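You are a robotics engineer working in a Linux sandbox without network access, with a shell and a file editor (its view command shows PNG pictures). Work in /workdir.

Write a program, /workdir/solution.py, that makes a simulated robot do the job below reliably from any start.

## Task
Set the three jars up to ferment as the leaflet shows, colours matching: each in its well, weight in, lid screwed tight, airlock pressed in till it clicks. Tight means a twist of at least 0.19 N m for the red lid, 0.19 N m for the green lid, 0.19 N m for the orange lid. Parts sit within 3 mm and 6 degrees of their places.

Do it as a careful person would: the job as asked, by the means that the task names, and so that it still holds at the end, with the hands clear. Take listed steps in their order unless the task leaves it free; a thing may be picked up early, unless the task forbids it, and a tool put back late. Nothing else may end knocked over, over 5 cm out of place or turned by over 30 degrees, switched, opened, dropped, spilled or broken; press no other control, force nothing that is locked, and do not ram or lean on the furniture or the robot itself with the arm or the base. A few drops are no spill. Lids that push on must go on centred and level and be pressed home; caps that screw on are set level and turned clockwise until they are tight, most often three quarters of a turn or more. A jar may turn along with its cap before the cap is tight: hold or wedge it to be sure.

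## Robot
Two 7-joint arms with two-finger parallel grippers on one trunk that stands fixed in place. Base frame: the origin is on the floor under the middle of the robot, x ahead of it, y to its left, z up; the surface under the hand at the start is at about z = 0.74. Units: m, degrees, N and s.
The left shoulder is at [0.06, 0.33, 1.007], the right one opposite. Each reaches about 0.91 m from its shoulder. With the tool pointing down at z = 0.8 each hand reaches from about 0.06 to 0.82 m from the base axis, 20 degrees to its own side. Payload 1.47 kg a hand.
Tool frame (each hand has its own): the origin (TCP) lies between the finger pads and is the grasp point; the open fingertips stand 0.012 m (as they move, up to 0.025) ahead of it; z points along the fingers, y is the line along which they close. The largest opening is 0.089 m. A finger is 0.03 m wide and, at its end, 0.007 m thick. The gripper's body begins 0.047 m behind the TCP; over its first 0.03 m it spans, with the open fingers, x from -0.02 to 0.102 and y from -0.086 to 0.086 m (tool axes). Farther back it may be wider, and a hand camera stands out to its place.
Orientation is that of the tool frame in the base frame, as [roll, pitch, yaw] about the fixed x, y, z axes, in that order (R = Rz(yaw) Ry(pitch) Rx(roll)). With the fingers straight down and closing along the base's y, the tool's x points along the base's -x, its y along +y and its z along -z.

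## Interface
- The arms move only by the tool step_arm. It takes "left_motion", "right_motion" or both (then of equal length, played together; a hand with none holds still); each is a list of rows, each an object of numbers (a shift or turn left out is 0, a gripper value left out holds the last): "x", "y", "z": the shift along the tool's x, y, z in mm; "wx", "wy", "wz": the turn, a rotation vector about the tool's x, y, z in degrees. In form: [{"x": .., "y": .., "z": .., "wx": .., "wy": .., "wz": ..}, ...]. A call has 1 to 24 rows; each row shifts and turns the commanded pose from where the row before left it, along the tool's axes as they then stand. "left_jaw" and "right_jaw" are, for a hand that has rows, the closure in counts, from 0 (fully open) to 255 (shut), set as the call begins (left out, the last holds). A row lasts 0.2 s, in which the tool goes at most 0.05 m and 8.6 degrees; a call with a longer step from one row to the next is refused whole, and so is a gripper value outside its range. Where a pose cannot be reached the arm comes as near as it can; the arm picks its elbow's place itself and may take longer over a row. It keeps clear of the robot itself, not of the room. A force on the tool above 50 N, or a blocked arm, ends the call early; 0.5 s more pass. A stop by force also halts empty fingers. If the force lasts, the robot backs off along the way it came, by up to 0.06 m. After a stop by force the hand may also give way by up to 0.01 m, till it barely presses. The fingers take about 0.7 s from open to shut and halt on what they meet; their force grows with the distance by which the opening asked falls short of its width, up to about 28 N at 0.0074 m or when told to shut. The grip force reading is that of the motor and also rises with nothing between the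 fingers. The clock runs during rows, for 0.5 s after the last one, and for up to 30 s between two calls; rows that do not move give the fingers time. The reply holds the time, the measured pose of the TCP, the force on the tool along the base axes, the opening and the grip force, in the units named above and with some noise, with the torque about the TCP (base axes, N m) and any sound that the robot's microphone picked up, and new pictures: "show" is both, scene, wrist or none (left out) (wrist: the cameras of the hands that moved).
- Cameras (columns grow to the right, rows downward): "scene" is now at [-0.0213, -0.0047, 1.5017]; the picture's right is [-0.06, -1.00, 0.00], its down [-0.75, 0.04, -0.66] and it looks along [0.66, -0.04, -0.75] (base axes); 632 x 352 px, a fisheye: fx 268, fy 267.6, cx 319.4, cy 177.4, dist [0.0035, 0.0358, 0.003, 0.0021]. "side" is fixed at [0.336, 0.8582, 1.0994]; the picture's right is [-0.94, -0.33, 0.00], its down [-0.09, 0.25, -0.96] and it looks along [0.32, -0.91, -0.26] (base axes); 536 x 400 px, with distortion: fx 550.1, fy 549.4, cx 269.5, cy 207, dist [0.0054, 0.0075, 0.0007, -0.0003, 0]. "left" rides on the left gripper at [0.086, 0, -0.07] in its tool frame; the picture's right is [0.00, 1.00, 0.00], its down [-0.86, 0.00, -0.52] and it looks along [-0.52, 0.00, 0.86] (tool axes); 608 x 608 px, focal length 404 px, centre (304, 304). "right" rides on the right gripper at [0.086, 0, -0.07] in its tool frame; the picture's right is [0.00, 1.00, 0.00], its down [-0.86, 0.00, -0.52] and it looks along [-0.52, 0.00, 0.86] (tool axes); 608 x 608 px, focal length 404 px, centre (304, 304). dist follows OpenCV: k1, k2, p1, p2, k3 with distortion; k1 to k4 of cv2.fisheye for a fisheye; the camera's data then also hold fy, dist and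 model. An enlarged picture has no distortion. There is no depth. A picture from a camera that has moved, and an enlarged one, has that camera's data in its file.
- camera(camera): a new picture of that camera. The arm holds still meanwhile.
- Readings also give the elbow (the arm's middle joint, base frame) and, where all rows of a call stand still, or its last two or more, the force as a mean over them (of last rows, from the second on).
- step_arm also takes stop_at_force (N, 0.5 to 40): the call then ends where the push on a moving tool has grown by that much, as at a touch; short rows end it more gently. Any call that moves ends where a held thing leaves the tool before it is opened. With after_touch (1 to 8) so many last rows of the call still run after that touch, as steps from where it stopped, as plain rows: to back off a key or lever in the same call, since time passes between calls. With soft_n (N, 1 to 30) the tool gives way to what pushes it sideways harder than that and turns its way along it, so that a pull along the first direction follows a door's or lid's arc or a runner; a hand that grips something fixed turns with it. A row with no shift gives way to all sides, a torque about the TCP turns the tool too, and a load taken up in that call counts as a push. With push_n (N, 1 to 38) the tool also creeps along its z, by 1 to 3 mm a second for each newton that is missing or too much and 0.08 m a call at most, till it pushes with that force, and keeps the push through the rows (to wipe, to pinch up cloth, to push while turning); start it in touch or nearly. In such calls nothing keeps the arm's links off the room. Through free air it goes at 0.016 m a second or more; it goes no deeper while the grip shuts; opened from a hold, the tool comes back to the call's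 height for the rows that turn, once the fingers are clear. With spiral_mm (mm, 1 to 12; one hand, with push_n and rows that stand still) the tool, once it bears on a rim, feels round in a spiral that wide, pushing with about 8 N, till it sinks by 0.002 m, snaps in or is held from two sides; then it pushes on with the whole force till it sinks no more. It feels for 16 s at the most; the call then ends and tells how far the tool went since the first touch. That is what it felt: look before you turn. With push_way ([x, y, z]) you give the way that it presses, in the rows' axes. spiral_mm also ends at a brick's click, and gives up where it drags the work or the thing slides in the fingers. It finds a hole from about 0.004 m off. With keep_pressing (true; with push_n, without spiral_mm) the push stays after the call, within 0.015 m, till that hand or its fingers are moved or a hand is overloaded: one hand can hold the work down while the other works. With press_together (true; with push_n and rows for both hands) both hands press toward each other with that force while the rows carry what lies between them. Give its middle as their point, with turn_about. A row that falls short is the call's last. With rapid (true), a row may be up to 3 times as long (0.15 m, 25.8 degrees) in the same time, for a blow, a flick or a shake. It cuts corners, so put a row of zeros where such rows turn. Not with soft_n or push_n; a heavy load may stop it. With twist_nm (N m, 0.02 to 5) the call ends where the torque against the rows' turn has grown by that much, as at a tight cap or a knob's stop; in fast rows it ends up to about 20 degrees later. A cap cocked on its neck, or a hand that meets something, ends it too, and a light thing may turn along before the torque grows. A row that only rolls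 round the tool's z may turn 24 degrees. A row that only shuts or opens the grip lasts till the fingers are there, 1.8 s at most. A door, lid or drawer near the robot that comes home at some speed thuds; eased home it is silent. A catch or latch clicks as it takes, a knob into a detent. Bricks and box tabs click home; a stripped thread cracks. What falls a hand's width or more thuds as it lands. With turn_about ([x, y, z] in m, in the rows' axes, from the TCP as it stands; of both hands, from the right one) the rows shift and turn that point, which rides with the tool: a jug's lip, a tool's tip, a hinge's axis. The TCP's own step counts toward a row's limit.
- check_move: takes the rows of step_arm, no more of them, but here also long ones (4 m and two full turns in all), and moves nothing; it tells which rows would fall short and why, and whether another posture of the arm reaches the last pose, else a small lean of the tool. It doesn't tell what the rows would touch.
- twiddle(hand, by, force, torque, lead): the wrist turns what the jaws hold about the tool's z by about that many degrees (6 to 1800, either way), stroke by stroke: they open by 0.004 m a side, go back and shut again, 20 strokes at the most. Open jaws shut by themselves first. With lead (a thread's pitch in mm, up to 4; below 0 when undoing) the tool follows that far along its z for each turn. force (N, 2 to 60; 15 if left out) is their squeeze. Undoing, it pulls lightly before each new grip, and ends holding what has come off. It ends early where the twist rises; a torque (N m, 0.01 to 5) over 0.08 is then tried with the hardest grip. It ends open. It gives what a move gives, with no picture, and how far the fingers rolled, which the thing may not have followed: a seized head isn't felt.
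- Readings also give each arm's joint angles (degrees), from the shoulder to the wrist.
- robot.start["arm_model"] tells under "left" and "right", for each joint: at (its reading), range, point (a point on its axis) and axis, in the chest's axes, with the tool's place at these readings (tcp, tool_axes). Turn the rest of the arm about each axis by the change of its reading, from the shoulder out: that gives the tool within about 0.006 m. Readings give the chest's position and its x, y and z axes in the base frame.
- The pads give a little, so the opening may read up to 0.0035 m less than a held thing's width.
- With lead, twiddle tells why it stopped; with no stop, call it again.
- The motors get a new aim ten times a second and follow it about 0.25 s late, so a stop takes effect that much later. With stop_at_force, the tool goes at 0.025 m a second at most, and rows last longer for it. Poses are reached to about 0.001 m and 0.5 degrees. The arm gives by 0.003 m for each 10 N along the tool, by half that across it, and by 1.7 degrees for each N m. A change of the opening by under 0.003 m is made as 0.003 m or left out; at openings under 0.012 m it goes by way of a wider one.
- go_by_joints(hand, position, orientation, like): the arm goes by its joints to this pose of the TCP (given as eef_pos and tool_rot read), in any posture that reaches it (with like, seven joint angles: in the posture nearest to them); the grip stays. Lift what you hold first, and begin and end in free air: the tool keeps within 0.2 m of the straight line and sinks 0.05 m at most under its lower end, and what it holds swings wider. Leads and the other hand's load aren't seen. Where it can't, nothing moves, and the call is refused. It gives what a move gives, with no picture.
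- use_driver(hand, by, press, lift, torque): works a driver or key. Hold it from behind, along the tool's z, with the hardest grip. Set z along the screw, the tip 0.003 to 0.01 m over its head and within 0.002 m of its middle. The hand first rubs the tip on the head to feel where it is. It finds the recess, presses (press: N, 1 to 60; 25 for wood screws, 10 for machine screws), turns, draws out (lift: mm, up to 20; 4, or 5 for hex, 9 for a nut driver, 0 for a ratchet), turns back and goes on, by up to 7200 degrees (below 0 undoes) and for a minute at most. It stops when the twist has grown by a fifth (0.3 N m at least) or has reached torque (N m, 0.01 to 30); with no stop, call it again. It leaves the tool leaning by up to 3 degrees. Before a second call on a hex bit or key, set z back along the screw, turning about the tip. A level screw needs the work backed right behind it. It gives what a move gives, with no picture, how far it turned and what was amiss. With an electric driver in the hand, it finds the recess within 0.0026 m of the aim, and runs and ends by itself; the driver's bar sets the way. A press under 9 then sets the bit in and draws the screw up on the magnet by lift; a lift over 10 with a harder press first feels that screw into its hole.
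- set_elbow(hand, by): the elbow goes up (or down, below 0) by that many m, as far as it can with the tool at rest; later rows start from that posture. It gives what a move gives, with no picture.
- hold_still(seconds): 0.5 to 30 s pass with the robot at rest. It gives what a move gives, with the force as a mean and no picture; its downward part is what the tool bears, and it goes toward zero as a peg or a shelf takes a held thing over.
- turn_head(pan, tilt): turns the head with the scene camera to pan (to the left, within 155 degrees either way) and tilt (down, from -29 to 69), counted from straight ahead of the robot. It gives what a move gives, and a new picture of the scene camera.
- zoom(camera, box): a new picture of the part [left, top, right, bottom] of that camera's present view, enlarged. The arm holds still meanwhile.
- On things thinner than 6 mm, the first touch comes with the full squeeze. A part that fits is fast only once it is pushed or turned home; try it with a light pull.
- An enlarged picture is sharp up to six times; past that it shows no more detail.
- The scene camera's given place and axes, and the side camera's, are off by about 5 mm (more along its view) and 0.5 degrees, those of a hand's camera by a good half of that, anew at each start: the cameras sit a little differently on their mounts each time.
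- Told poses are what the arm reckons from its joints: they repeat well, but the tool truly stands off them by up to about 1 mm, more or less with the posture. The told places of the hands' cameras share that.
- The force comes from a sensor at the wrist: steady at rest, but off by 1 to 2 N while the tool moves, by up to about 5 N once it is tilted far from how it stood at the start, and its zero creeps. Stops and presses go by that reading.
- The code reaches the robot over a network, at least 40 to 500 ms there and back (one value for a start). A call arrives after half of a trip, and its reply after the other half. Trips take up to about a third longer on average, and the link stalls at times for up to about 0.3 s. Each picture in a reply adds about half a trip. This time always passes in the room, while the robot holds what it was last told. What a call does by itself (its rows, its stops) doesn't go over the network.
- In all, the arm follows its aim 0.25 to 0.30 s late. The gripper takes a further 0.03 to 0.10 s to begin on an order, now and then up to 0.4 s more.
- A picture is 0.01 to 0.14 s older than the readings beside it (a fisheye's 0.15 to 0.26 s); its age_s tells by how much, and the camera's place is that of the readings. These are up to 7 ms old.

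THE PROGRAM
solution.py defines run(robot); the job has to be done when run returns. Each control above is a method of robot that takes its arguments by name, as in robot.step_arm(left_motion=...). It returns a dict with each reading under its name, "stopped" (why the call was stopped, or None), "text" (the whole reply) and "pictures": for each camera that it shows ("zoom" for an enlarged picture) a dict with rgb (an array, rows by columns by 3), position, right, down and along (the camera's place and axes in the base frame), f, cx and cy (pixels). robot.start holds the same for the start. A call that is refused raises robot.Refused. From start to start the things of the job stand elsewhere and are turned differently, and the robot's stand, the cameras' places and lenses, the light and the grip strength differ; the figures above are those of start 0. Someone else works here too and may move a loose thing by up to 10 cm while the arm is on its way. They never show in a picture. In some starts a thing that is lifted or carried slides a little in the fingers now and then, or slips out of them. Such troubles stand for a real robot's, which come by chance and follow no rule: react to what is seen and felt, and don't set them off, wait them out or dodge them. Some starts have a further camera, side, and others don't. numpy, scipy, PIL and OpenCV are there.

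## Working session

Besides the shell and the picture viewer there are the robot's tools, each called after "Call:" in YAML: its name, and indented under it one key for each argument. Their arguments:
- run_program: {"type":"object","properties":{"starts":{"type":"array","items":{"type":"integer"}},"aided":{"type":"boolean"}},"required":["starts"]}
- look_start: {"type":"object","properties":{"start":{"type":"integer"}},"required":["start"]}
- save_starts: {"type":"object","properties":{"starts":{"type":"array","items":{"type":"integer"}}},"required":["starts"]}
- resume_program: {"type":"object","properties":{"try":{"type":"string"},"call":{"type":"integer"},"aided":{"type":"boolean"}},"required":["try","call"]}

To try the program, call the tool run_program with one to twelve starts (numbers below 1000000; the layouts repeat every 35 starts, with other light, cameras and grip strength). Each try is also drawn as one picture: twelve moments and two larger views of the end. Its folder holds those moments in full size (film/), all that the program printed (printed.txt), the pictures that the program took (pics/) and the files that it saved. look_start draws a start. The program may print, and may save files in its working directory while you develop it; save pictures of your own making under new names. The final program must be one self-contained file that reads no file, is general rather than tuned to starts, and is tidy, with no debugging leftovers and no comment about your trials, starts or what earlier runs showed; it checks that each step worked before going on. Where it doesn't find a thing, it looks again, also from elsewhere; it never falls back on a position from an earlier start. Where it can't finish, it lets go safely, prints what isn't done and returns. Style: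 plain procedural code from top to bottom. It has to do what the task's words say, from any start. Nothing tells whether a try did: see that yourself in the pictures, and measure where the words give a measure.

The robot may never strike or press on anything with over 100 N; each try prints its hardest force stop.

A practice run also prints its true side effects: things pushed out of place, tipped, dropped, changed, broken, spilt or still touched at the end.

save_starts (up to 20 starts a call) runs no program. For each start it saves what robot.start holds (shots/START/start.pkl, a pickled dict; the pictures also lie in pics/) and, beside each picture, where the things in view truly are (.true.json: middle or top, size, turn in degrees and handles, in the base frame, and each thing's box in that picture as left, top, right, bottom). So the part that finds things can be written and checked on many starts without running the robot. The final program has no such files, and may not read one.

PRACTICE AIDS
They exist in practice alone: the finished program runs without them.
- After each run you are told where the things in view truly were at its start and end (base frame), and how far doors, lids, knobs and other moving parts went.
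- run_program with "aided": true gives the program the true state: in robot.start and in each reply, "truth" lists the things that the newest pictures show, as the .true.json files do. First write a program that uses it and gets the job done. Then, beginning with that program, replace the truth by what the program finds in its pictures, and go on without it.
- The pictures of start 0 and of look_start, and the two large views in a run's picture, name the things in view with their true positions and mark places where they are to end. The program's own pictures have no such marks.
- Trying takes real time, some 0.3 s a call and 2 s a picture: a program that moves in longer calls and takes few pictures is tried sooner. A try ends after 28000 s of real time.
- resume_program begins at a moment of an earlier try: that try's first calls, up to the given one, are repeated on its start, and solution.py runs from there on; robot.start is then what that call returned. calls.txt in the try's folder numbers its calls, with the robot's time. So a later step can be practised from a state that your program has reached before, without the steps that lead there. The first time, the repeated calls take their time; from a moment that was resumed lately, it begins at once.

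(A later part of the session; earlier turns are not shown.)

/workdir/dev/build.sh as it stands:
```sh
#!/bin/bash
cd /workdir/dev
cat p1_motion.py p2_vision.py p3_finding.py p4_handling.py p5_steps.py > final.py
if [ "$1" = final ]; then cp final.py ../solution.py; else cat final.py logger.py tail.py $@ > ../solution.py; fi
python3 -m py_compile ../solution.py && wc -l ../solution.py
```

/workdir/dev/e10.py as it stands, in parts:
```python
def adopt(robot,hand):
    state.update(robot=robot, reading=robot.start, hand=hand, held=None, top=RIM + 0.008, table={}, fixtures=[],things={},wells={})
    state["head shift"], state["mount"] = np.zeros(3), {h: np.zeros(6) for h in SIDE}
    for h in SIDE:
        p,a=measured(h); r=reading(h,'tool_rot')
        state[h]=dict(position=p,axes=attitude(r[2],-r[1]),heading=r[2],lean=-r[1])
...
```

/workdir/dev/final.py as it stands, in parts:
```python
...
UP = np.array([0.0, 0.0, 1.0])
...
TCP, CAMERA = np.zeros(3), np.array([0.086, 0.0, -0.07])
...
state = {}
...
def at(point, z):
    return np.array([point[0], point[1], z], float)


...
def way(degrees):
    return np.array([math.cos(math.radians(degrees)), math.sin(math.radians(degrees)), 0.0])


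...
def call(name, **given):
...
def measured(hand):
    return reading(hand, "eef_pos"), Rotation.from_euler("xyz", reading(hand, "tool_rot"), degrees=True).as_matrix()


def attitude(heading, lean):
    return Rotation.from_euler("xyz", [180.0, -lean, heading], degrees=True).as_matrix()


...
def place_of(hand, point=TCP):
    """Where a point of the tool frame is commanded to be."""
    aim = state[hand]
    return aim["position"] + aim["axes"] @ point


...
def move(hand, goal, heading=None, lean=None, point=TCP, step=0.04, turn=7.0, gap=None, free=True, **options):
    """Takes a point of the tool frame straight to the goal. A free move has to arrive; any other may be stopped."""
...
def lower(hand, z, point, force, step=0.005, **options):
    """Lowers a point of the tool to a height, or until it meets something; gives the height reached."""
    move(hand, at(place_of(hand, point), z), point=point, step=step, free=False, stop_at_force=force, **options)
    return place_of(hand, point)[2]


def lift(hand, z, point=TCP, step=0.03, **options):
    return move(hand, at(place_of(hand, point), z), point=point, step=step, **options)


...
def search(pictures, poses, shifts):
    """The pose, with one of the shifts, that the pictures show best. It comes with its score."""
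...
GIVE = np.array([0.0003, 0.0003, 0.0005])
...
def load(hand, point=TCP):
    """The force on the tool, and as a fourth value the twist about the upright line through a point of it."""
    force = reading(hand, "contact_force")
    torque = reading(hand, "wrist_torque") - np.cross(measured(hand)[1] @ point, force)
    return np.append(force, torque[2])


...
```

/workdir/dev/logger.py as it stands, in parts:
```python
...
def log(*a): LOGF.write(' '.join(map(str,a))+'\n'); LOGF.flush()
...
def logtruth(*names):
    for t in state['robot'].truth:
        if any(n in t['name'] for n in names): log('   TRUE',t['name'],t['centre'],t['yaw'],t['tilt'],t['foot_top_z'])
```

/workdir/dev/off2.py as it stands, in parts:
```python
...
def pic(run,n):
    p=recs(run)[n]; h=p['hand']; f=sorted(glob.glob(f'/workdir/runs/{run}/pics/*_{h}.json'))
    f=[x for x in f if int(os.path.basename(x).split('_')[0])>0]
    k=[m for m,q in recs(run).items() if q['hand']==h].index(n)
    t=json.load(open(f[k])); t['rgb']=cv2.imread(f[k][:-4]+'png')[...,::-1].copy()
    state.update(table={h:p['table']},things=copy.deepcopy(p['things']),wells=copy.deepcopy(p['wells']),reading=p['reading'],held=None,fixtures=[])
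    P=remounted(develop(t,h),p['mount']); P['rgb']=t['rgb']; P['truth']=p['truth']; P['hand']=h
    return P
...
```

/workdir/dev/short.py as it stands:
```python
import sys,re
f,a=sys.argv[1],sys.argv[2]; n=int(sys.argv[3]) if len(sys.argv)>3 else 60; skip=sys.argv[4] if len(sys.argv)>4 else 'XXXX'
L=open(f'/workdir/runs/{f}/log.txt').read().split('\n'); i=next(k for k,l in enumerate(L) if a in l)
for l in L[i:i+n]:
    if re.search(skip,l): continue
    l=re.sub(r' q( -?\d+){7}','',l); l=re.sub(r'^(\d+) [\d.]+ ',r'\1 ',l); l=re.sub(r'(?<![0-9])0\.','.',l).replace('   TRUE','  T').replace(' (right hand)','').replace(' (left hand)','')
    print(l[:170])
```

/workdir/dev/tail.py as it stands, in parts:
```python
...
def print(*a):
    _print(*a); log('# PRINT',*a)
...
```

View /workdir/dev/m.png

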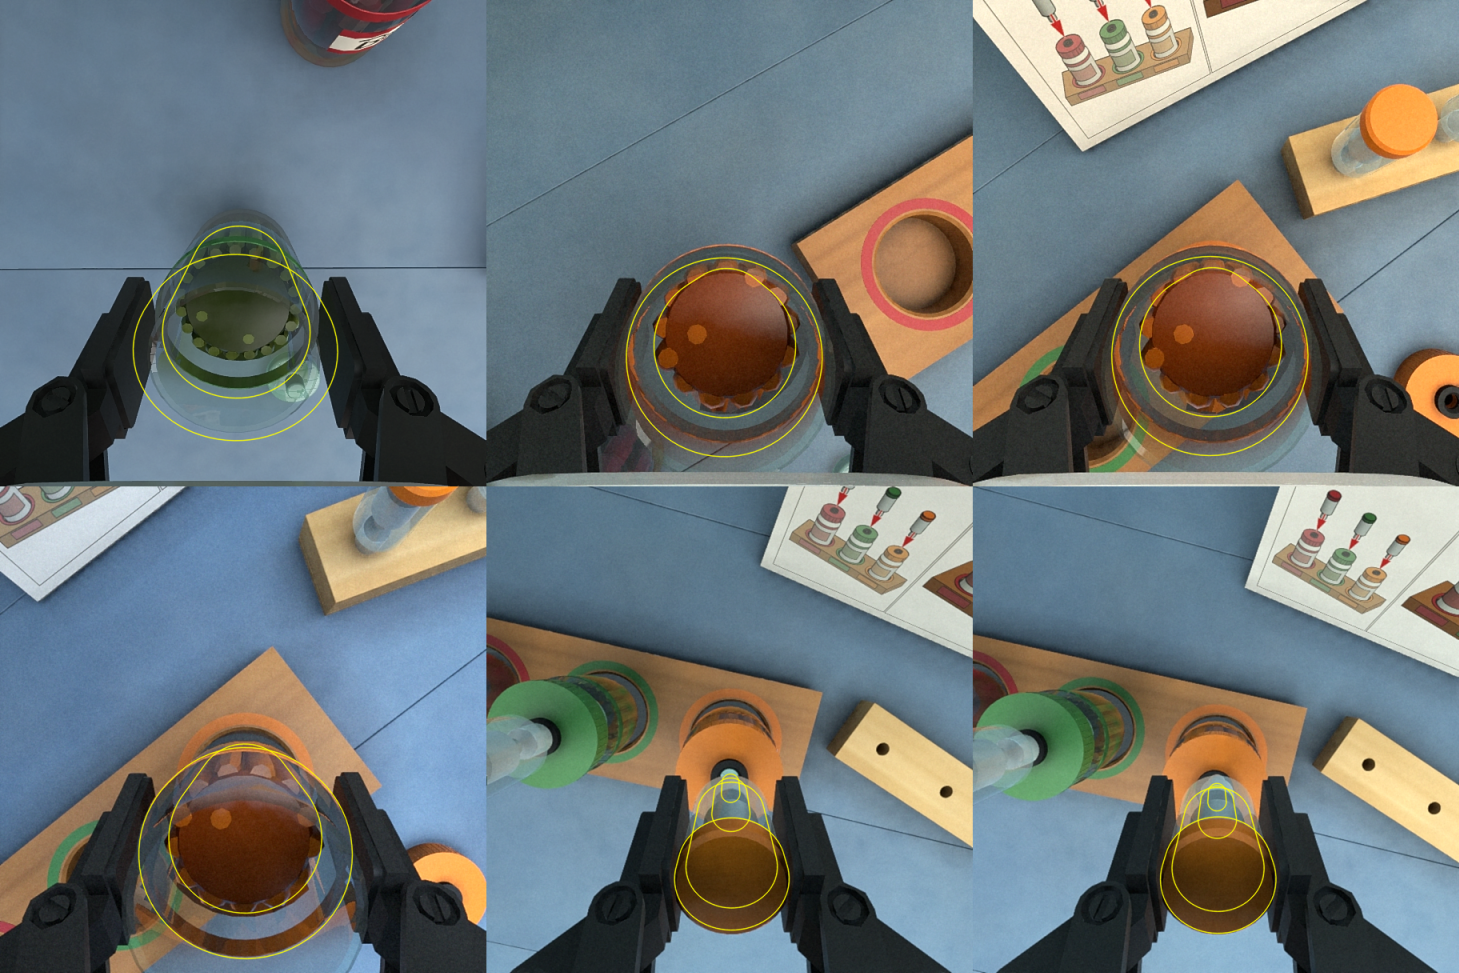

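```bash
cd /workdir; python3 dev/short.py 015_start17 "# picked orange airlock" 110 "refind|PIC" | awk 'NR<=16 || NR>=36' | cut -c1-135 | grep -v "F .* g .0547 *$" | head -60; cat > dev/t19.py <<'E'
exec(open('/workdir/dev/off2.py').read())
ims=[]
import re
for run in ('015_start17','015_start9','015_start10'):
    n=None;key=None;out=[]
    for l in open(f'/workdir/runs/{run}/log.txt'):
        if l.startswith('  PIC'): n=int(l.split()[1])
        elif l.startswith('# picked'): key=(l.split()[3],l.split()[2])
        elif l.startswith('# inspect') and key[0]=='airlock': out.append((n,key))
    for n,key in out[:7]+out[:1]*(7-len(out[:7])):
        P=pic(run,n); ims.append(cv2.resize(cv2.convertScaleAbs(P['rgb'],alpha=1.3)[320:480,244:364],None,fx=1.8,fy=1.8,interpolation=cv2.INTER_CUBIC))
im=np.vstack([np.hstack(ims[i:i+7]) for i in (0,7,14)]); cv2.imwrite('/workdir/dev/m.png',im[...,::-1])
E
python3 dev/t19.py
```

```text
# picked orange airlock [ .7547 -.2934  .752 ] tilt .0 sc .61 sup .97 err [-.3 -.4 -.5] true tilt 0 z .752
544 r .755 -.2931 .8636 | -180.0 -20.0 30.0 F .0 .1 -.6 T .0 -.04 .0 g .0324
# inspect [-26.1   .1  69.1] lean 20.0 best .49 err [ .3 -.6 -1.8] true tilt 0 z .791
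546 r .7416 -.2448 .8656 | 180.0 -20.0 13.8 F .0 .0 -.5 T .01 -.05 .0 g .0324
547 r .7412 -.2445 .9477 | 180.0 -20.0 13.8 F .0 .0 -.6 T .01 -.04 -.01 g .0324
548 r .7321 -.1658 .9482 | 180.0 -20.0 13.8 F .0 -.1 -.4 T .02 -.03 .01 g .0324
# inspect [-26.7   .3  69.6] lean 20.0 best .53 err [-1.1 -.4 -1.8] true tilt 0 z .876
550 r .7321 -.1658 .9481 | 180.0 -20.0 13.8 F -.2 .1 -.4 T .01 -.05 .01 g .0324
551 r .7321 -.1656 .9333 | 180.0 -19.8 13.8 F -1.0 -.2 -.1 T .01 .03 .01 g .0324 stopped in row 8: the force on the tool changed by as 
552 r .7325 -.1655 .9437 | 180.0 -20.0 13.8 F -.1 -.1 -.4 T .01 -.05 .0 g .0324
# inspect [-31.4   .2  66.9] lean 23.9 best .58 err [-3.1 -.6 -1.5] true tilt 0 z .871
554 r .7339 -.1648 .9442 | -179.9 -23.9 13.8 F -.3 .0 -.5 T .0 -.06 .0 g .0324
555 r .7337 -.165 .9366 | 180.0 -24.1 13.8 F -.1 .0 .4 T .02 -.06 .01 g .0324 stopped in row 7: the force on the tool changed by as muc
556 r .7338 -.1647 .9426 | 180.0 -24.1 13.8 F -.1 .1 -.4 T -.01 -.05 -.01 g .0324
557 r .7305 -.1661 .9423 | 180.0 -24.1 13.8 F -.3 -.3 -.8 T .04 -.09 .01 g .0324
558 r .7308 -.1659 .9362 | 180.0 -24.1 13.8 F -.3 -.3 .1 T .0 -.04 .0 g .0324 stopped in row 6: the force on the tool changed by as muc
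578 r .7314 -.1668 .9426 | -179.9 -23.7 13.7 F -.2 .3 -.3 T -.02 -.06 -.01 g .0324
579 r .7353 -.1667 .9422 | -179.9 -23.7 13.7 F -.3 .1 -.2 T -.02 -.06 -.02 g .0324
580 r .735 -.1665 .9366 | 180.0 -24.0 13.7 F -.6 .2 .5 T -.03 -.11 -.02 g .0324 stopped in row 6: the force on the tool changed by as m
581 r .7349 -.1666 .9425 | 180.0 -24.0 13.7 F -.4 .3 -.4 T -.05 -.08 -.02 g .0324
582 r .731 -.1641 .9426 | 180.0 -24.0 13.7 F -.6 .4 -.2 T -.04 -.11 -.04 g .0324
583 r .7313 -.1637 .9364 | 180.0 -24.0 13.7 F -.4 .1 .7 T -.03 -.05 -.03 g .0324 stopped in row 6: the force on the tool changed by as 
584 r .7312 -.1638 .9424 | 180.0 -24.0 13.7 F -.3 .4 -.2 T -.05 -.06 -.03 g .0324
# PRINT The orange airlock: it does not go into its place.
# RECOVER
585 r .7313 -.1638 .9424 | 180.0 -24.0 13.7 F -.3 .3 -.2 T -.03 -.07 -.02 g .0324
586 r .7313 -.1638 .9489 | 180.0 -24.0 13.7 F -.4 .1 -.4 T .0 -.08 -.01 g .0324
# inspect [-31.1   .2  66.8] lean 23.9 best .59 err [-1.9 -.3 -1.3] true tilt 3 z .875
588 r .5665 -.1566 .9476 | 179.6 -20.0 18.9 F -.4 .5 -.3 T -.07 -.08 -.03 g .0324
589 r .5659 -.1579 .8301 | 179.6 -19.9 18.9 F -.1 .4 -.3 T -.04 -.05 -.02 g .0324
590 r .5663 -.158 .8125 | 179.6 -19.9 18.9 F -.6 .2 .5 T -.02 -.06 -.01 g .0324 stopped in row 4: the force on the tool changed by as m
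# put down orange airlock [ .5604 -.1608  .7391] tilt 4.1 sc .61 sup .97 err [-1.9 -.6 -1.5] true tilt 1 z .74
593 r .5658 -.1573 .9811 | 179.6 -19.9 18.9 F -.3 .1 -.1 T -.02 -.06 -.01 g .0607
594 r .5658 -.1573 .9811 | 179.6 -19.9 18.9 F -.3 .2 -.1 T -.02 -.07 -.01 g .0607
595 r .6637 -.1831 .9824 | -179.8 -11.8 13.5 F .0 .4 .5 T -.04 -.03 -.02 g .0607
# LOOK airlock_is_home False orange
597 r .5649 -.1585 .9804 | 179.9 -14.8 18.6 F -.6 .1 .1 T -.01 -.09 .0 g .0888
599 r .5508 -.1101 .9804 | 179.9 -14.8 23.9 F -.5 .3 .0 T -.04 -.08 -.02 g .0888
601 r .583 -.205 .9807 | -179.8 -14.8 13.5 F -.5 .5 -.2 T -.06 -.1 -.02 g .0888
# study orange airlock [ .5655 -.159   .7397] tilt .0 sc .51 sup .99 err [ .5 -.  -.8] true tilt 1 z .74 [. . 1.]
# locate right True orange airlock [ .5655 -.159   .7397] tilt .0 sc .51 sup .99 err [ .5 -.  -.8] true tilt 1 z .74
# grip orange airlock right off -4 lean 20 cost 0 direct
608 r .5655 -.1592 .8118 | 179.9 -20.2 15.1 F -.6 .0 .3 T -.01 -.1 -.01 g .0324
# picked orange airlock [ .5656 -.1587  .7397] tilt .0 sc .51 sup .99 err [ .6  .3 -.8] true tilt 1 z .74
609 r .5656 -.1589 .8614 | 179.9 -20.2 15.1 F -.7 .0 -.3 T .0 -.12 -.01 g .0324
# inspect [-25.8   .3  69.1] lean 20.2 best .53 err [ .4 -.3 -1.9] true tilt 1 z .789
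611 r .6705 -.2091 .8632 | 179.9 -20.3 14.0 F -.7 .7 -.2 T -.09 -.12 -.03 g .0324
612 r .6701 -.2096 .9466 | -180.0 -20.1 13.9 F -.5 .0 -.2 T .0 -.07 .0 g .0324
613 r .7319 -.1654 .9491 | -180.0 -20.2 13.9 F -.4 .1 -.1 T -.02 -.06 -.01 g .0324
# inspect [-29.5   .4  66.3] lean 23.6 best .60 err [-2.3 -1.3 -.9] true tilt 1 z .877
615 r .7317 -.1655 .9484 | -180.0 -23.5 13.4 F -.6 .2 -.1 T -.03 -.09 -.01 g .0324
616 r .7316 -.1651 .9354 | -180.0 -23.5 13.9 F -.5 .0 -.3 T .01 -.09 .0 g .0324 stopped in row 8: the force on the tool changed by as m
617 r .7314 -.1649 .9421 | 180.0 -23.6 13.9 F -.4 .4 -.2 T -.05 -.07 -.03 g .0324
# inspect [-29.5   .5  66.5] lean 23.6 best .60 err [-1.9 -.5 -1.2] true tilt 3 z .869
619 r .7329 -.1652 .942 | 180.0 -23.6 13.9 F -.4 .0 -.2 T .01 -.06 .0 g .0324
620 r .7337 -.1651 .9359 | 179.9 -23.5 13.9 F -.7 -.1 .5 T -.02 -.07 .0 g .0324 stopped in row 6: the force on the tool changed by as m
621 r .7334 -.1649 .942 | -180.0 -23.6 13.9 F -.5 .0 -.1 T .0 -.09 .0 g .0324
622 r .7299 -.1651 .9417 | 179.9 -23.5 13.9 F -.6 .1 .1 T -.02 -.1 -.01 g .0324
623 r .7303 -.1658 .9339 | 179.8 -23.7 13.9 F -1.4 -.1 .4 T -.03 -.04 .0 g .0324 stopped in row 7: the force on the tool changed by as 
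624 r .7302 -.1657 .9415 | 179.9 -23.9 13.9 F -.4 .0 -.4 T .01 -.09 .0 g .0324
```

View /workdir/dev/m.png

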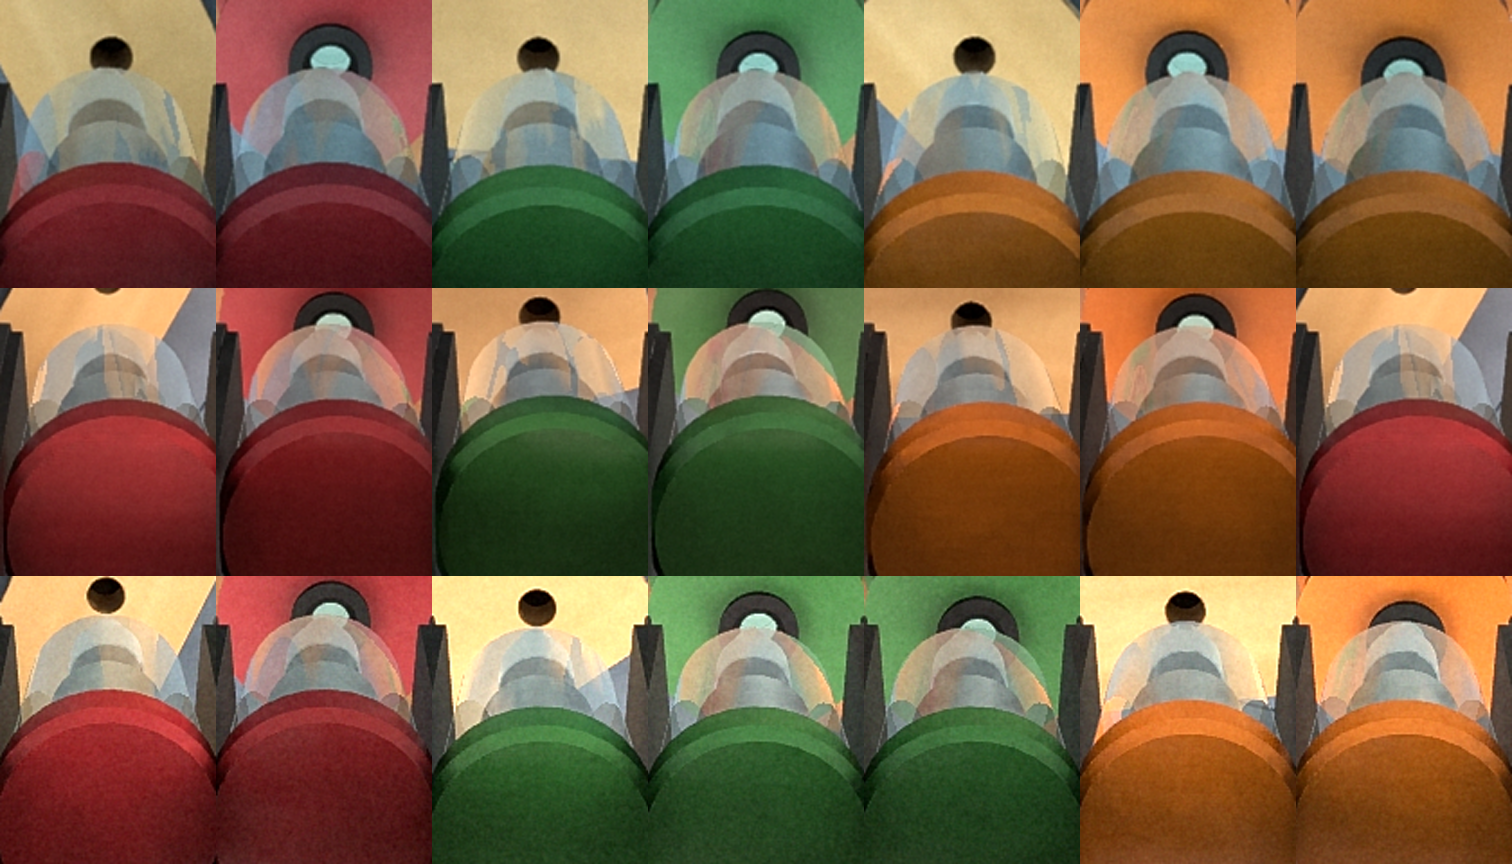

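```bash
cd /workdir; grep -l spiral dev/*.py; grep -n spiral dev/e*.py | cut -c1-200; cat > dev/feel.py <<'E'
import sys,re,glob,collections
for run in sys.argv[1:]:
  for f in sorted(glob.glob(f'/workdir/runs/{run}*/log.txt')):
    L=open(f).read().split('\n'); out=[]; cur=None
    for l in L:
        if l.startswith('# picked'): cur=[l.split()[3][:3]+l.split()[2][0]]; out.append(cur)
        elif l.startswith(('# LOOK','# RECOVER','# put','# tighten')): cur=None
        elif cur is not None and 'changed by as much' in l: p=l.split(); cur.append(p[5][2:]+(f'({p[11]},{p[12]})' if cur[0][0]=='a' else ''))
    print(f.split('/')[-2],' | '.join(' '.join(c[:5])+('...' if len(c)>5 else '') for c in out if len(c)>2 or c[0][0]=='a'))
E
python3 dev/feel.py 013 014 015
```

```text
013_start0 
013_start2 
013_start5 
014_start2 lido 8795 8802 8799 8737 | airr
015_start0 
015_start10 jarg 8759 8755 8767 8768... | lidr 8822 8765 | airr | airg 9327(0.1,-0.4) 9344(0.0,-0.2) 9331(1.3,-0.1) 9336(1.3,0.1) | airo 937(0.6,0.5) 9368(0.6,0.6) 9358(-0.4,0.1) 9368(0.3,0.5)...
015_start16 lidg 881 8806 874 | lido 8816 8824 884 8757 | airr | airg | airo
015_start17 jaro 8429 8452 8409 | lidr 8824 8826 8843 882... | airr | airg | airo 9333(-1.0,-0.2) 9366(-0.1,0.0) 9362(-0.3,-0.3) 9364(-0.7,-0.2)... | airo 9354(-0.5,0.0) 9359(-0.7,-0.1) 9339(-1.4,-0.1) 9356(-0.9,-0.1)...
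015_start5 
015_start9 airr | airg | airo
```

```bash
cd /workdir; cat > dev/feel2.py <<'E'
import sys,re,glob,numpy as np
from scipy.spatial.transform import Rotation
np.set_printoptions(precision=1,suppress=True,sign=' ',floatmode='fixed')
num=lambda x:np.array([float(v) for v in re.search(r'\[(.*?)\]',x).group(1).split()])
kind=sys.argv[1]
for run in sys.argv[2:]:
  for f in sorted(glob.glob(f'/workdir/runs/{run}*/log.txt')):
    L=open(f).read().split('\n'); cur=None; out=[]
    for l in L:
        if l.startswith('# picked'):
            cur=dict(c=l.split()[2],ins=[],st=[]) if l.split()[3]==kind else None
            if cur: out.append(cur)
        elif l.startswith(('# LOOK','# RECOVER','# put','# tighten')): cur=None
        elif cur is not None and l.startswith('# inspect'): cur['ins'].append(l)
        elif cur is not None and re.match(r'\d+ [\d.]+ [lr] ',l) and cur['ins']:
            p=l.split()
            if float(p[19])>{'lid':0.065,'airlock':0.04}[kind]: cur=None; continue
            if 'changed by as much' in l or cur['st'] and False: cur['st'].append(p)
            cur['last']=p
    for c in out:
        if len(c['ins'])<2: continue
        i=c['ins'][1]; p=c['last']; R=Rotation.from_euler('xyz',[180,0,float(p[9])],degrees=True).as_matrix()
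        t=np.array([float(v) for v in p[3:6]])
        print(f.split('/')[-2][4:],c['c'][:3],num(i),i.split('lean')[1][:5],'hd',p[9],'stops',' '.join('%.1f,%.1f@%s'%(*((np.array([float(v) for v in q[3:6]])-t)@R)[:2]*1e3,q[5][3:]) for q in c['st'][:7]))
E
python3 dev/feel2.py lid 014 015; python3 dev/feel2.py airlock 014 015
```

```text
start2 red [-8.5  0.3 25.4]  20.1 hd 75.5 stops 0.0,0.0@768
start2 gre [-7.1  0.3 25.5]  5.8  hd 67.9 stops 0.0,0.0@748
start2 ora [-6.2 -0.3 26.1]  -0.0 hd 59.7 stops 1.5,0.8@795 1.2,0.6@802 -0.5,0.7@799 0.0,0.0@737
start10 red [-7.7 -0.5 26.6]  19.0 hd 74.1 stops -0.4,0.5@822 0.0,0.0@765
start10 gre [-7.4  0.7 24.3]  10.2 hd 67.1 stops 0.0,0.0@747
start10 ora [-5.9  0.3 23.7]  -0.2 hd 58.9 stops 0.0,0.0@727
start16 red [-6.2 -0.2 24.9]  9.1  hd 77.9 stops 0.0,0.0@747
start16 gre [-6.0 -1.2 26.2]  0.1  hd 70.3 stops 0.9,1.8@81 2.2,0.6@806 0.0,0.0@74
start16 ora [-7.3 -0.4 25.2]  15.1 hd 61.0 stops 0.1,1.6@816 1.1,1.4@824 -1.2,2.2@84 0.0,0.0@757
start17 red [-8.2 -0.2 26.3]  21.1 hd 74.5 stops 0.3,1.2@824 1.7,0.6@826 -0.1,1.4@843 0.7,-0.1@82 0.4,1.1@826 3.8,0.3@836 -0.9,0.9@825
start17 gre [-5.5 -0.1 25.5]  6.1  hd 66.7 stops 0.0,0.0@744
start17 ora [-6.5  0.1 23.4]  0.1  hd 58.8 stops 0.0,0.0@726
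start9 red [-9.8  1.2 27.7]  24.1 hd 74.7 stops 0.0,0.0@769
start9 gre [-7.6  1.2 25.7]  8.1  hd 67.7 stops 0.0,0.0@754
start9 ora [-6.0  1.2 24.2]  0.1  hd 59.4 stops 0.0,0.0@726
start2 red [-25.4  -0.4  68.3]  20.2 hd 30.4 stops 
start10 red [-23.3  -1.1  68.7]  19.9 hd 29.7 stops 
start10 gre [-25.3   0.4  66.7]  20.1 hd 22.4 stops 0.0,-0.3@327 1.3,-1.1@344 -1.6,-0.5@331 -0.7,-1.4@336
start10 ora [-29.5   0.3  67.4]  22.8 hd 13.7 stops 0.9,-0.7@37 1.7,-0.7@368 -1.5,-0.3@358 0.6,-1.9@368 0.1,0.8@367 3.5,-0.2@367
start16 red [-22.0   0.1  66.8]  20.0 hd 32.9 stops 
start16 gre [-24.7  -0.8  67.7]  20.1 hd 25.1 stops 
start16 ora [-23.9  -0.3  67.4]  20.0 hd 16.4 stops 
start17 red [-23.7   0.1  67.6]  20.1 hd 29.4 stops 
start17 gre [-24.2   0.1  68.7]  20.0 hd 22.2 stops 
start17 ora [-26.7   0.3  69.6]  20.0 hd 13.7 stops 0.4,2.0@333 2.1,1.8@366 -0.9,1.9@362 1.2,0.5@364 1.7,3.0@365 4.9,1.5@367 -1.7,2.3@352
start17 ora [-29.5   0.4  66.3]  23.6 hd 13.6 stops 2.2,-1.0@354 4.2,-0.5@359 0.8,-0.6@339 2.6,-2.7@356 2.1,0.2@344 5.0,-1.2@359
start9 red [-24.8   1.0  67.9]  20.0 hd 30.0 stops 
start9 gre [-24.4   1.5  68.4]  20.0 hd 23.0 stops 
start9 ora [-25.0   1.6  68.3]  19.9 hd 14.6 stops 
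```

```bash
cd /workdir; grep -n "LOOK airlock_is_home False orange" -B3 runs/015_start17/log.txt | head -8 | cut -c1-170; python3 dev/short.py 015_start17 "624 " 26 "refind|PIC" | cut -c1-120; sed -n '1,/^def check/p' dev/e10.py | head -n -1 > dev/adopt.py; cat > dev/e11.py <<'E'

def _run(robot):
    h='right'; adopt(robot,h)
    base=place_of(h).copy(); hd=state[h]['heading']
    call('hold_still',seconds=0.5); zero=load(h)
    for a,b in ((0,0),(0,-1),(0,-2),(1,-1),(-1,-1),(-2,-1),(0,1),(2,-1),(0,-3)):
        move(h,at(base+0.001*(a*way(hd)-b*way(hd+90)),0.942))
        z=lower(h,0.925,TCP,3,step=0.003); out=[]
        force=(load(h)-zero)[:3]
        for k in range(8):
            if force[2]>9 or place_of(h)[2]<0.924: break
            move(h, place_of(h) + at(GIVE * force, -0.0015), step=0.0015, free=False)
            force=(load(h)-zero)[:3]; R=attitude(hd,0)
            out.append('(%.1f,%.1f,%.1f|%.1f,%.1f,%.1f)'%(*((measured(h)[0]-base)@R)[:2]*1e3,measured(h)[0][2]*1e3-900,*(force@R)[:2],force[2]))
        log('# feel',a,b,'%.4f'%z,*out)
        lift(h,0.942,step=0.005)
    move(h,at(base+0.002*way(hd+90),0.939))
    ax=state[h]['axes']
    r=call('step_arm',right_motion=[{'z':0.0}]*3,push_n=12,spiral_mm=4,push_way=[float(v) for v in -UP@ax])
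    log('# spiral',r['text'][-400:])
    call('camera',camera='right'); logtruth('orange','carrot')
E
dev/build.sh adopt.py e11.py
```

```text
687-# LOOK airlock_is_home True green airlock [ 0.7282 -0.0611  0.848 ] tilt 0.0 sc 0.79 sup 1.00 err [ 0.2 -0.1 -0.5] true tilt 0 z 0.848
688-534 838.5 r 0.6639 -0.181 0.982 | -179.8 -11.9 13.9 F -0.3 0.2 -0.2 T -0.02 -0.06 0.0 g 0.0 q 10 20 4 91 -1 56 0
689-  PIC 535 right
690:# LOOK airlock_is_home False orange
--
761-594 923.1 r 0.5658 -0.1573 0.9811 | 179.6 -19.9 18.9 F -0.3 0.2 -0.1 T -0.02 -0.07 -0.01 g 0.0607 q 14 -1 4 122 0 38 0
762-595 924.3 r 0.6637 -0.1831 0.9824 | -179.8 -11.8 13.5 F 0.0 0.4 0.5 T -0.04 -0.03 -0.02 g 0.0607 q 12 20 1 91 0 56 0
763-  PIC 596 right
476 r .6624 -.0867 .9826 | 179.9 -12.0 22.1 F -.4 .3 -.2 T -.03 -.07 .0 g .0547
# LOOK airlock_is_home False green
478 r .7103 -.4264 .9811 | -179.7 -15.1 -8.6 F -.4 .5 .2 T -.06 -.07 -.01 g .0888
# locate right True green airlock [ .7092 -.4266  .752 ] tilt .0 sc .79 sup 1.00 err [ .2 -.6  .5] true tilt 0 z .752
# grip green airlock right off -7 lean 20 cost 1 direct
480 r .7087 -.4273 .981 | 180.0 -20.0 -15.1 F -.3 -.2 .1 T .01 -.06 .02 g .0547
481 r .709 -.4275 .8745 | 180.0 -20.0 -15.0 F -.4 .2 -.1 T -.03 -.07 .0 g .0547
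483 r .7088 -.4264 .8744 | 180.0 -20.0 -15.0 F -.3 .3 .1 T -.04 -.05 .0 g .0547
484 r .7088 -.4269 .8241 | 180.0 -19.9 -15.0 F -.3 .1 .1 T -.02 -.06 .01 g .0547
485 r .709 -.4269 .8252 | -180.0 -20.0 -15.0 F -.4 .2 .2 T -.03 -.05 .0 g .0324
# picked green airlock [ .7093 -.4258  .752 ] tilt .0 sc .79 sup 1.00 err [ .3  1.2 -.5] true tilt 0 z .752
486 r .7096 -.4266 .8629 | -180.0 -19.9 -15.0 F -.3 .2 -.5 T -.03 -.08 .01 g .0324
# inspect [-24.5   .2  67.9] lean 20.0 best .73 err [.7 .2 1.2] true tilt 0 z .79
488 r .6348 -.106 .861 | 179.9 -19.9 21.7 F -.3 -.2 -.3 T .01 -.07 .0 g .0324
489 r .6343 -.106 .9465 | -180.0 -19.9 22.1 F -.5 .2 -.4 T -.03 -.08 -.03 g .0324
490 r .7283 -.0603 .947 | 179.9 -20.0 22.2 F -.1 .3 -.6 T -.04 -.07 -.02 g .0324
# inspect [-24.2   .1  68.7] lean 20.0 best .72 err [ 1.  -.1  .7] true tilt 0 z .874
492 r .7279 -.0605 .9467 | 180.0 -20.0 22.2 F -.3 .2 -.5 T -.02 -.06 -.01 g .0324
493 r .7274 -.061 .9237 | 180.0 -20.0 22.2 F -.2 .0 -.3 T .01 -.05 -.01 g .0324
494 hold_still
1376 ../solution.py
```

Call:
resume_program:
  try: "015_start17"
  call: 550
  aided: true

```text
start 17: the program ran to its end; ended at 959 s after 85 calls; force stops 0; side effects: pj lock2 is still touched; picture: runs/017_start17/film.png
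truly, at the start (base frame, m): jar board middle [0.727, -0.062, 0.754], turned -88.0 degrees; beet jar middle [0.709, 0.288, 0.794], turned -100.0 degrees; glass weight middle [0.475, 0.163, 0.751], turned -97.0 degrees; bean jar middle [0.769, 0.394, 0.794], turned -114.0 degrees; glass weight middle [0.613, 0.258, 0.751], turned -129.0 degrees; carrot jar middle [0.767, 0.166, 0.794], turned -84.0 degrees; glass weight middle [0.608, 0.151, 0.751], turned -123.0 degrees; red lid middle [0.487, -0.323, 0.75], turned -101.0 degrees; red airlock middle [0.732, -0.36, 0.793], turned -109.0 degrees; green lid middle [0.621, -0.377, 0.75], turned -75.0 degrees; green airlock middle [0.709, -0.426, 0.793], turned -109.0 degrees; orange lid middle [0.583, -0.258, 0.75], turned -101.0 degrees; orange airlock middle [0.755, -0.294, 0.793], turned -109.0 degrees
truly, at the end (base frame, m): jar board middle [0.728, -0.062, 0.754], turned -88.0 degrees; beet jar middle [0.725, 0.044, 0.802], turned -143.0 degrees; glass weight middle [0.73, -0.167, 0.829], turned -137.0 degrees; bean jar middle [0.728, -0.061, 0.802], turned -166.0 degrees; glass weight middle [0.724, 0.044, 0.829], turned -158.0 degrees; carrot jar middle [0.731, -0.166, 0.802], turned -100.0 degrees; glass weight middle [0.729, -0.06, 0.829], turned -159.0 degrees; red lid middle [0.725, 0.044, 0.854], turned -128.0 degrees; red airlock middle [0.725, 0.044, 0.89], turned -124.0 degrees; green lid middle [0.728, -0.061, 0.854], turned 113.0 degrees; green airlock middle [0.728, -0.061, 0.89], turned -73.0 degrees; orange lid middle [0.731, -0.166, 0.854], turned -153.0 degrees; orange airlock middle [0.732, -0.165, 0.891], turned -126.0 degrees; airlock stand middle [0.732, -0.36, 0.754], turned -109.0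 degrees; leaflet middle [0.942, -0.377, 0.873], turned -98.0 degrees
calls 85 t 959.3 real 166 cpu 2
```

```bash
cd /workdir; grep -A12 "^# spiral" runs/017_start17/log.txt | cut -c1-400; grep "^# feel" runs/017_start17/log.txt; tail -12 runs/017_start17/log.txt | grep "^8[0-9] " | cut -c1-600
```

```text
# spiral .227]
right joints allow a turn about the tool's z of: [200.0, -200.0]
the right tool went since the first touch: [0.0003, -0.0005, -0.0123]
chest position: [-0.0001, -0.0001, 1.007]
chest axes: [[1.0, 0.0, 0.0], [0.0, 1.0, 0.0], [0.0, 0.0, 1.0]]
head pan, tilt: [0.1, 47.9]
stopped in row 3 (right hand): it sank and bears again, or is held from two sides; the commanded pose is now the measured one
   TRUE carrot jar [0.731, -0.166, 0.802] -100.0 0 [0.748, 0.856]
   TRUE orange lid [0.731, -0.166, 0.854] -153.0 0 [0.844, 0.864]
   TRUE orange airlock [0.732, -0.165, 0.891] -126.0 1 [0.849, 0.933]
# feel 0 0 0.9335 (0.2,-0.1,33.7|-0.6,0.1,1.6) (0.2,-0.1,33.7|-0.7,0.0,3.0) (0.3,-0.1,33.7|-1.7,0.1,5.1) (-1.0,-0.2,28.2|-0.2,-0.0,-0.1) (-1.1,-0.5,26.5|0.0,-0.0,-0.2) (-1.1,-0.7,25.4|-0.1,0.1,-0.2) (-0.9,-0.4,23.1|-0.3,-0.2,-0.1)
# feel 0 -1 0.9332 (0.2,-1.2,33.6|-0.6,-0.0,1.7) (0.4,-1.7,32.0|-0.9,0.7,0.3) (-0.0,-1.1,31.4|-1.1,0.7,1.4) (-0.1,-1.1,31.3|-1.2,0.4,3.0) (-1.5,-1.2,25.8|0.9,0.2,-0.4) (-1.0,-1.2,24.5|-0.1,0.1,0.1) (-1.1,-1.3,23.0|-0.3,-0.2,0.2)
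# feel 0 -2 0.9341 (0.4,-2.1,34.3|-0.6,-0.2,2.0) (0.3,-1.9,34.0|-1.1,-0.1,4.2) (-0.1,-1.6,33.1|-0.7,0.3,4.4) (-1.0,-1.7,28.8|-0.3,0.9,0.2) (-0.5,-1.5,27.1|-0.2,0.3,0.3) (-0.7,-1.4,25.4|-0.2,-0.1,0.2) (-0.6,-1.6,23.6|-0.4,-0.2,0.2)
# feel 1 -1 0.9345 (1.2,-1.1,34.4|-0.5,-0.2,1.9) (1.2,-1.1,34.4|-1.3,-0.2,4.4) (1.3,-1.1,34.3|-1.7,-0.1,5.5) (1.0,-1.1,33.8|-1.7,-0.1,6.0) (0.5,-1.2,33.3|-0.9,-0.0,6.2) (-0.5,-0.9,25.0|-0.4,-0.2,0.1) (-0.5,-1.2,24.0|-0.4,-0.4,-0.1) (-0.7,-1.2,22.7|-0.2,-0.4,-0.1)
# feel -1 -1 0.9250 (-0.8,-0.6,23.2|-0.2,-0.1,0.0)
# feel -2 -1 0.9250 (-1.1,-0.9,23.1|0.1,-0.3,0.1)
# feel 0 1 0.9345 (-0.2,0.5,34.0|-1.4,-1.4,3.7) (-0.3,0.5,34.0|-1.4,-0.7,4.5) (-0.6,1.2,30.5|-0.4,-1.3,-0.2) (-0.6,-0.0,28.3|-0.3,-1.1,0.2) (-0.7,-0.3,26.3|-0.4,-0.9,0.1) (-0.9,-0.2,24.9|-0.4,-0.6,0.0) (-1.1,-0.4,23.2|0.2,-0.7,-0.4) (-1.0,-0.4,22.2|-0.3,-0.6,-0.1)
# feel 2 -1 0.9359 (1.8,-0.9,35.0|-0.5,-0.2,0.7) (1.8,-1.0,35.0|-1.1,-0.2,3.1) (1.9,-1.0,35.0|-1.5,-0.1,4.0) (1.4,-1.0,34.6|-1.3,-0.0,5.4) (1.0,-1.0,34.4|-1.7,0.2,6.6) (0.9,-1.0,34.3|-1.9,0.2,7.8) (1.0,-1.1,34.3|-2.4,0.1,9.0) (-1.6,-0.6,23.9|-0.4,-0.2,0.0)
# feel 0 -3 0.9343 (0.4,-2.4,34.3|-0.7,0.1,2.0) (-0.0,-2.4,34.0|-1.7,0.8,4.6) (-0.6,-1.7,33.3|-0.5,1.0,5.3) (-0.5,-1.8,28.4|-0.3,0.5,0.0) (-0.5,-1.5,27.7|-0.3,0.5,0.4) (-1.2,-1.5,25.5|0.5,0.5,0.1) (-1.0,-1.6,24.5|0.4,0.3,0.5)
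83 955.7 r 0.732 -0.164 0.9394 | 180.0 -20.0 13.4 F -0.4 0.3 -0.2 T -0.04 -0.07 -0.01 g 0.0324 q 13 31 1 86 -1 43 1
84 959.3 r 0.7329 -0.1645 0.9218 | 179.7 -19.9 14.0 F -1.0 -0.2 0.8 T -0.02 -0.1 0.0 g 0.0324 q 13 32 1 86 -1 41 0 the right tool went since the first touch: [0.0003, -0.0005, -0.0123] stopped in row 3 (right hand): it sank and bears again, or is held from two sides; the commanded pose is now the measured one
```

```bash
cd /workdir; python3 dev/short.py 015_start5 "# picked green weight" 42 "PIC" | cut -c1-150; cat dev/kin.py | head -40
```

```text
# picked green weight [.562  .0882 .74  ] tilt .0 sc .86 sup 1.00 err [ .   .2 -. ] true tilt 0 z .74
117 r .5624 .0884 .8278 | 179.8 -.1 30.0 F -.2 .3 .3 T -.05 -.04 .01 g .0 stopped in row 6: the held thing left the tool; the commanded pose is now th
# PRINT The green weight: it slipped out of the fingers.
# RECOVER
118 r .5623 .0884 .8275 | 179.7 .0 30.0 F .0 .3 .3 T -.06 -.02 .01 g .0
119 r .5623 .0884 .8275 | 179.7 .0 30.0 F .0 .3 .2 T -.06 -.02 .01 g .0059
120 r .5616 .0881 .9059 | 179.8 .0 30.0 F -.1 .2 .3 T -.06 -.03 .02 g .0059
121 r .6217 -.078 .9073 | 179.9 -11.8 24.0 F -.1 .4 .3 T -.08 -.02 .01 g .0059
  refind green mouth [ .6859 -.0505  .7476] tilt .0 sc .65 sup .77 err [-.1  .5 -.4] true tilt 0 z .748
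  refind green weight [ .6859 -.0505  .8202] tilt .0 sc .09 sup .21 err [   .9 -107.5    2.2] true tilt 0 z .818
# LOOK weight_is_in False green
123 r .5632 .0875 .9064 | -179.9 -15.2 39.7 F -.1 .4 .3 T -.09 -.01 .01 g .0888
# locate right True green weight [.5678 .0797 .74  ] tilt .0 sc .85 sup .98 err [-.2 -.3 -. ] true tilt 0 z .74
# grip green weight right off -9 lean 0 cost 1 direct
125 r .5672 .0794 .9058 | -179.9 .1 30.0 F -.1 .4 .4 T -.08 -.04 .02 g .0355
126 r .5674 .0803 .8012 | -179.9 .1 30.0 F .1 .2 .3 T -.05 -.01 .02 g .0355
  refind green weight [.5678 .0795 .7401] tilt .0 sc .91 sup .97 err [-.2 -.5  .1] true tilt 0 z .74
128 r .5674 .0804 .8017 | -179.9 .1 30.1 F .2 .2 .3 T -.05 .0 .02 g .0355
129 r .5682 .0801 .7813 | -179.9 .1 30.0 F .1 .4 .3 T -.08 .0 .02 g .0355
130 r .5682 .08 .7814 | -179.9 .1 30.0 F .0 .5 .4 T -.08 -.02 .02 g .0
# PRINT The green weight: the fingers did not close on it.
# RECOVER
131 r .5682 .08 .7815 | -179.9 .1 30.0 F .1 .5 .3 T -.09 -.01 .02 g .0059
132 r .5678 .0794 .9064 | -179.9 .0 30.0 F .0 .2 .4 T -.05 -.02 .02 g .0059
133 r .6226 -.0784 .9075 | 179.9 -12.0 24.2 F .0 .3 .3 T -.08 -.01 .02 g .0059
  refind green mouth [ .6857 -.0506  .7479] tilt .0 sc .65 sup .82 err [-.3  .4 -.1] true tilt 0 z .748
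  refind green weight [ .6857 -.0506  .8199] tilt .0 sc .10 sup .22 err [   .7 -107.6    1.9] true tilt 0 z .818
# LOOK weight_is_in False green
135 r .5682 .0786 .9054 | 179.9 -15.0 39.0 F .1 .5 .3 T -.1 .01 .02 g .0888
# locate right True green weight [.5003 .0476 .74  ] tilt .0 sc .90 sup .97 err [ .3 -.4  . ] true tilt 0 z .74
# grip green weight right off 49 lean 0 cost 5 direct
137 r .4999 .0474 .9064 | 179.8 .1 90.0 F -.4 .4 .3 T -.07 -.05 .01 g .0359
138 r .4999 .0477 .8021 | 179.8 .1 89.8 F -.1 .2 .4 T -.05 -.04 .02 g .0359
  refind green weight [.4999 .0477 .7403] tilt .0 sc .89 sup .91 err [-.1 -.3  .3] true tilt 0 z .74
140 r .4998 .0476 .802 | 179.8 .1 89.8 F .0 .2 .5 T -.05 -.02 .02 g .0359
141 r .4997 .0479 .781 | 179.8 .2 89.8 F .3 .1 .5 T -.03 .03 .02 g .0359
import numpy as np, pickle
from scipy.spatial.transform import Rotation as Rot
def load(s=0):
    d=pickle.load(open(f'/workdir/shots/{s}/start.pkl','rb')); return d
def fk(m,q,chest=np.array([0,0,1.007])):
    R=np.eye(3); t=np.zeros(3); pts=[]; axs=[]
    for i in range(7):
        p=R@np.array(m['point'][i])+t; a=R@np.array(m['axis'][i]); a/=np.linalg.norm(a)
        pts.append(p+chest); axs.append(a)
        Q=Rot.from_rotvec(a*np.radians(q[i]-m['at'][i])).as_matrix()
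        R=Q@R; t=Q@(t-p)+p
    return R@np.array(m['tcp'])+t+chest, R@np.array(m['tool_axes']).T, np.array(pts), np.array(axs)
if __name__=='__main__':
    np.set_printoptions(precision=4,suppress=True)
    d=load(0)
    for h in ('left','right'):
        m=d['arm_model'][h]
        print(*fk(m,[0]*7),sep='\n')
    print(fk(d['arm_model']['right'],[125.9, -34.0, -102.5, 105.3, -57.9, 47.5, -133.8])[:2])
```

```bash
cd /workdir; python3 dev/short.py 015_start17 "# LOOK jar_is_set False orange" 34 "PIC" | cut -c1-150; grep -h "grip .* jar" runs/01[345]*/log.txt | awk '{print $9}' | sort -n | uniq -c | tr '\n' ';'
```

```text
# LOOK jar_is_set False orange
31 l .6794 -.131 .9058 | 179.9 -17.2 -36.5 F -.3 -.5 .2 T .08 -.05 .02 g .0888
32 l .767 .1653 .9067 | -179.9 -14.9 -13.1 F -.3 -.3 -.2 T .06 -.06 .03 g .0888
# locate left True orange jar [.7657 .1649 .74  ] tilt .0 sc .62 sup .52 err [-1.3 -1.1  . ] true tilt 0 z .74
# grip orange jar left off -17 lean 34 cost 2 direct
34 l .7659 .1642 .9073 | -179.8 -34.0 -30.2 F -.1 -.3 -.2 T .02 -.03 .04 g .0888
35 l .766 .1641 .8886 | -179.9 -34.0 -30.1 F -.7 -.3 -.2 T .03 -.1 .05 g .0888
  refind orange jar [.7614 .1685 .7269] tilt .0 sc .79 sup .41 err [ -5.6   2.5 -13.1] true tilt 0 z .74
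37 l .7636 .1673 .8886 | -179.9 -34.0 -30.1 F -.7 -.3 -.4 T .02 -.12 .05 g .0888
38 l .7637 .1666 .8185 | -179.9 -34.0 -30.1 F -.3 -.2 .2 T .04 -.04 .03 g .0888
39 l .7639 .1669 .8188 | -179.9 -34.0 -30.0 F .0 -.6 .2 T .16 -.02 .03 g .0628
# picked orange jar [.7631 .1673 .74  ] tilt .0 sc .62 sup .52 err [-3.9  .3  . ] true tilt 0 z .74
40 l .7635 .1673 .8686 | -179.8 -34.0 -30.0 F .1 .1 -4.4 T -.03 -.05 -.02 g .0628
# inspect [-44.8   .   64.8] lean 34.0 best .49 err [-4.2  .8 -.2] true tilt 0 z .79
42 l .7297 -.1691 .8693 | 179.8 -34.0 -36.6 F -.2 -.3 -4.2 T .01 -.05 .03 g .0628
# inspect [-44.8   .   64.8] lean 34.0 best .40 err [-4.1  1.4 -.5] true tilt 0 z .791
44 l .7302 -.1686 .8691 | 179.9 -34.0 -36.6 F -.2 -.1 -4.2 T -.01 -.05 .02 g .0628
45 l .7298 -.1681 .8429 | 179.8 -34.0 -36.6 F -.9 .5 -3.2 T -.01 -.01 .0 g .0628 stopped in row 11: the force on the tool changed by as much as was as
46 l .7295 -.1689 .8549 | 179.8 -34.0 -36.6 F -.5 -.4 -3.9 T .03 -.07 .05 g .0628
# inspect [-44.8   .   64.8] lean 34.0 best .39 err [-4.3  1.6  .1] true tilt 0 z .776
48 l .7307 -.1705 .8545 | 179.8 -34.0 -36.6 F -.1 -.1 -4.2 T .0 -.05 .02 g .0628
49 l .7308 -.1699 .8452 | 179.9 -33.9 -36.6 F -.7 .3 -3.2 T .06 .0 .03 g .0628 stopped in row 6: the force on the tool changed by as much as was asked
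50 l .7309 -.17 .8546 | 179.8 -34.0 -36.6 F -.6 -.5 -4.2 T .05 -.1 .07 g .0628
51 l .7271 -.1675 .8547 | -179.7 -33.8 -36.8 F -.4 -.6 -4.7 T .02 -.1 .05 g .0628
52 l .7283 -.1673 .8409 | -179.6 -33.7 -36.9 F -.6 .2 -3.8 T .05 -.05 .05 g .0628 stopped in row 7: the force on the tool changed by as much as was as
53 l .7282 -.1673 .84 | 179.9 -34.0 -36.6 F -.1 -.1 -.7 T -.01 -.06 .02 g .0888
54 l .7275 -.1678 .9117 | 179.8 -34.0 -36.6 F .3 -.8 -.6 T .08 -.01 .05 g .0888
55 l .6801 -.1326 .9121 | -179.9 -18.1 -36.8 F -.2 -.5 -.4 T .06 -.05 .03 g .0888
56 l .6804 -.1322 .9067 | -179.8 -18.0 -36.8 F .2 -.4 -.3 T .06 .0 .02 g .0888
      7 15;      3 16;      1 17;      1 19;      3 20;      1 22;      2 25;      1 28;      4 30;      1 31;      1 34;
```

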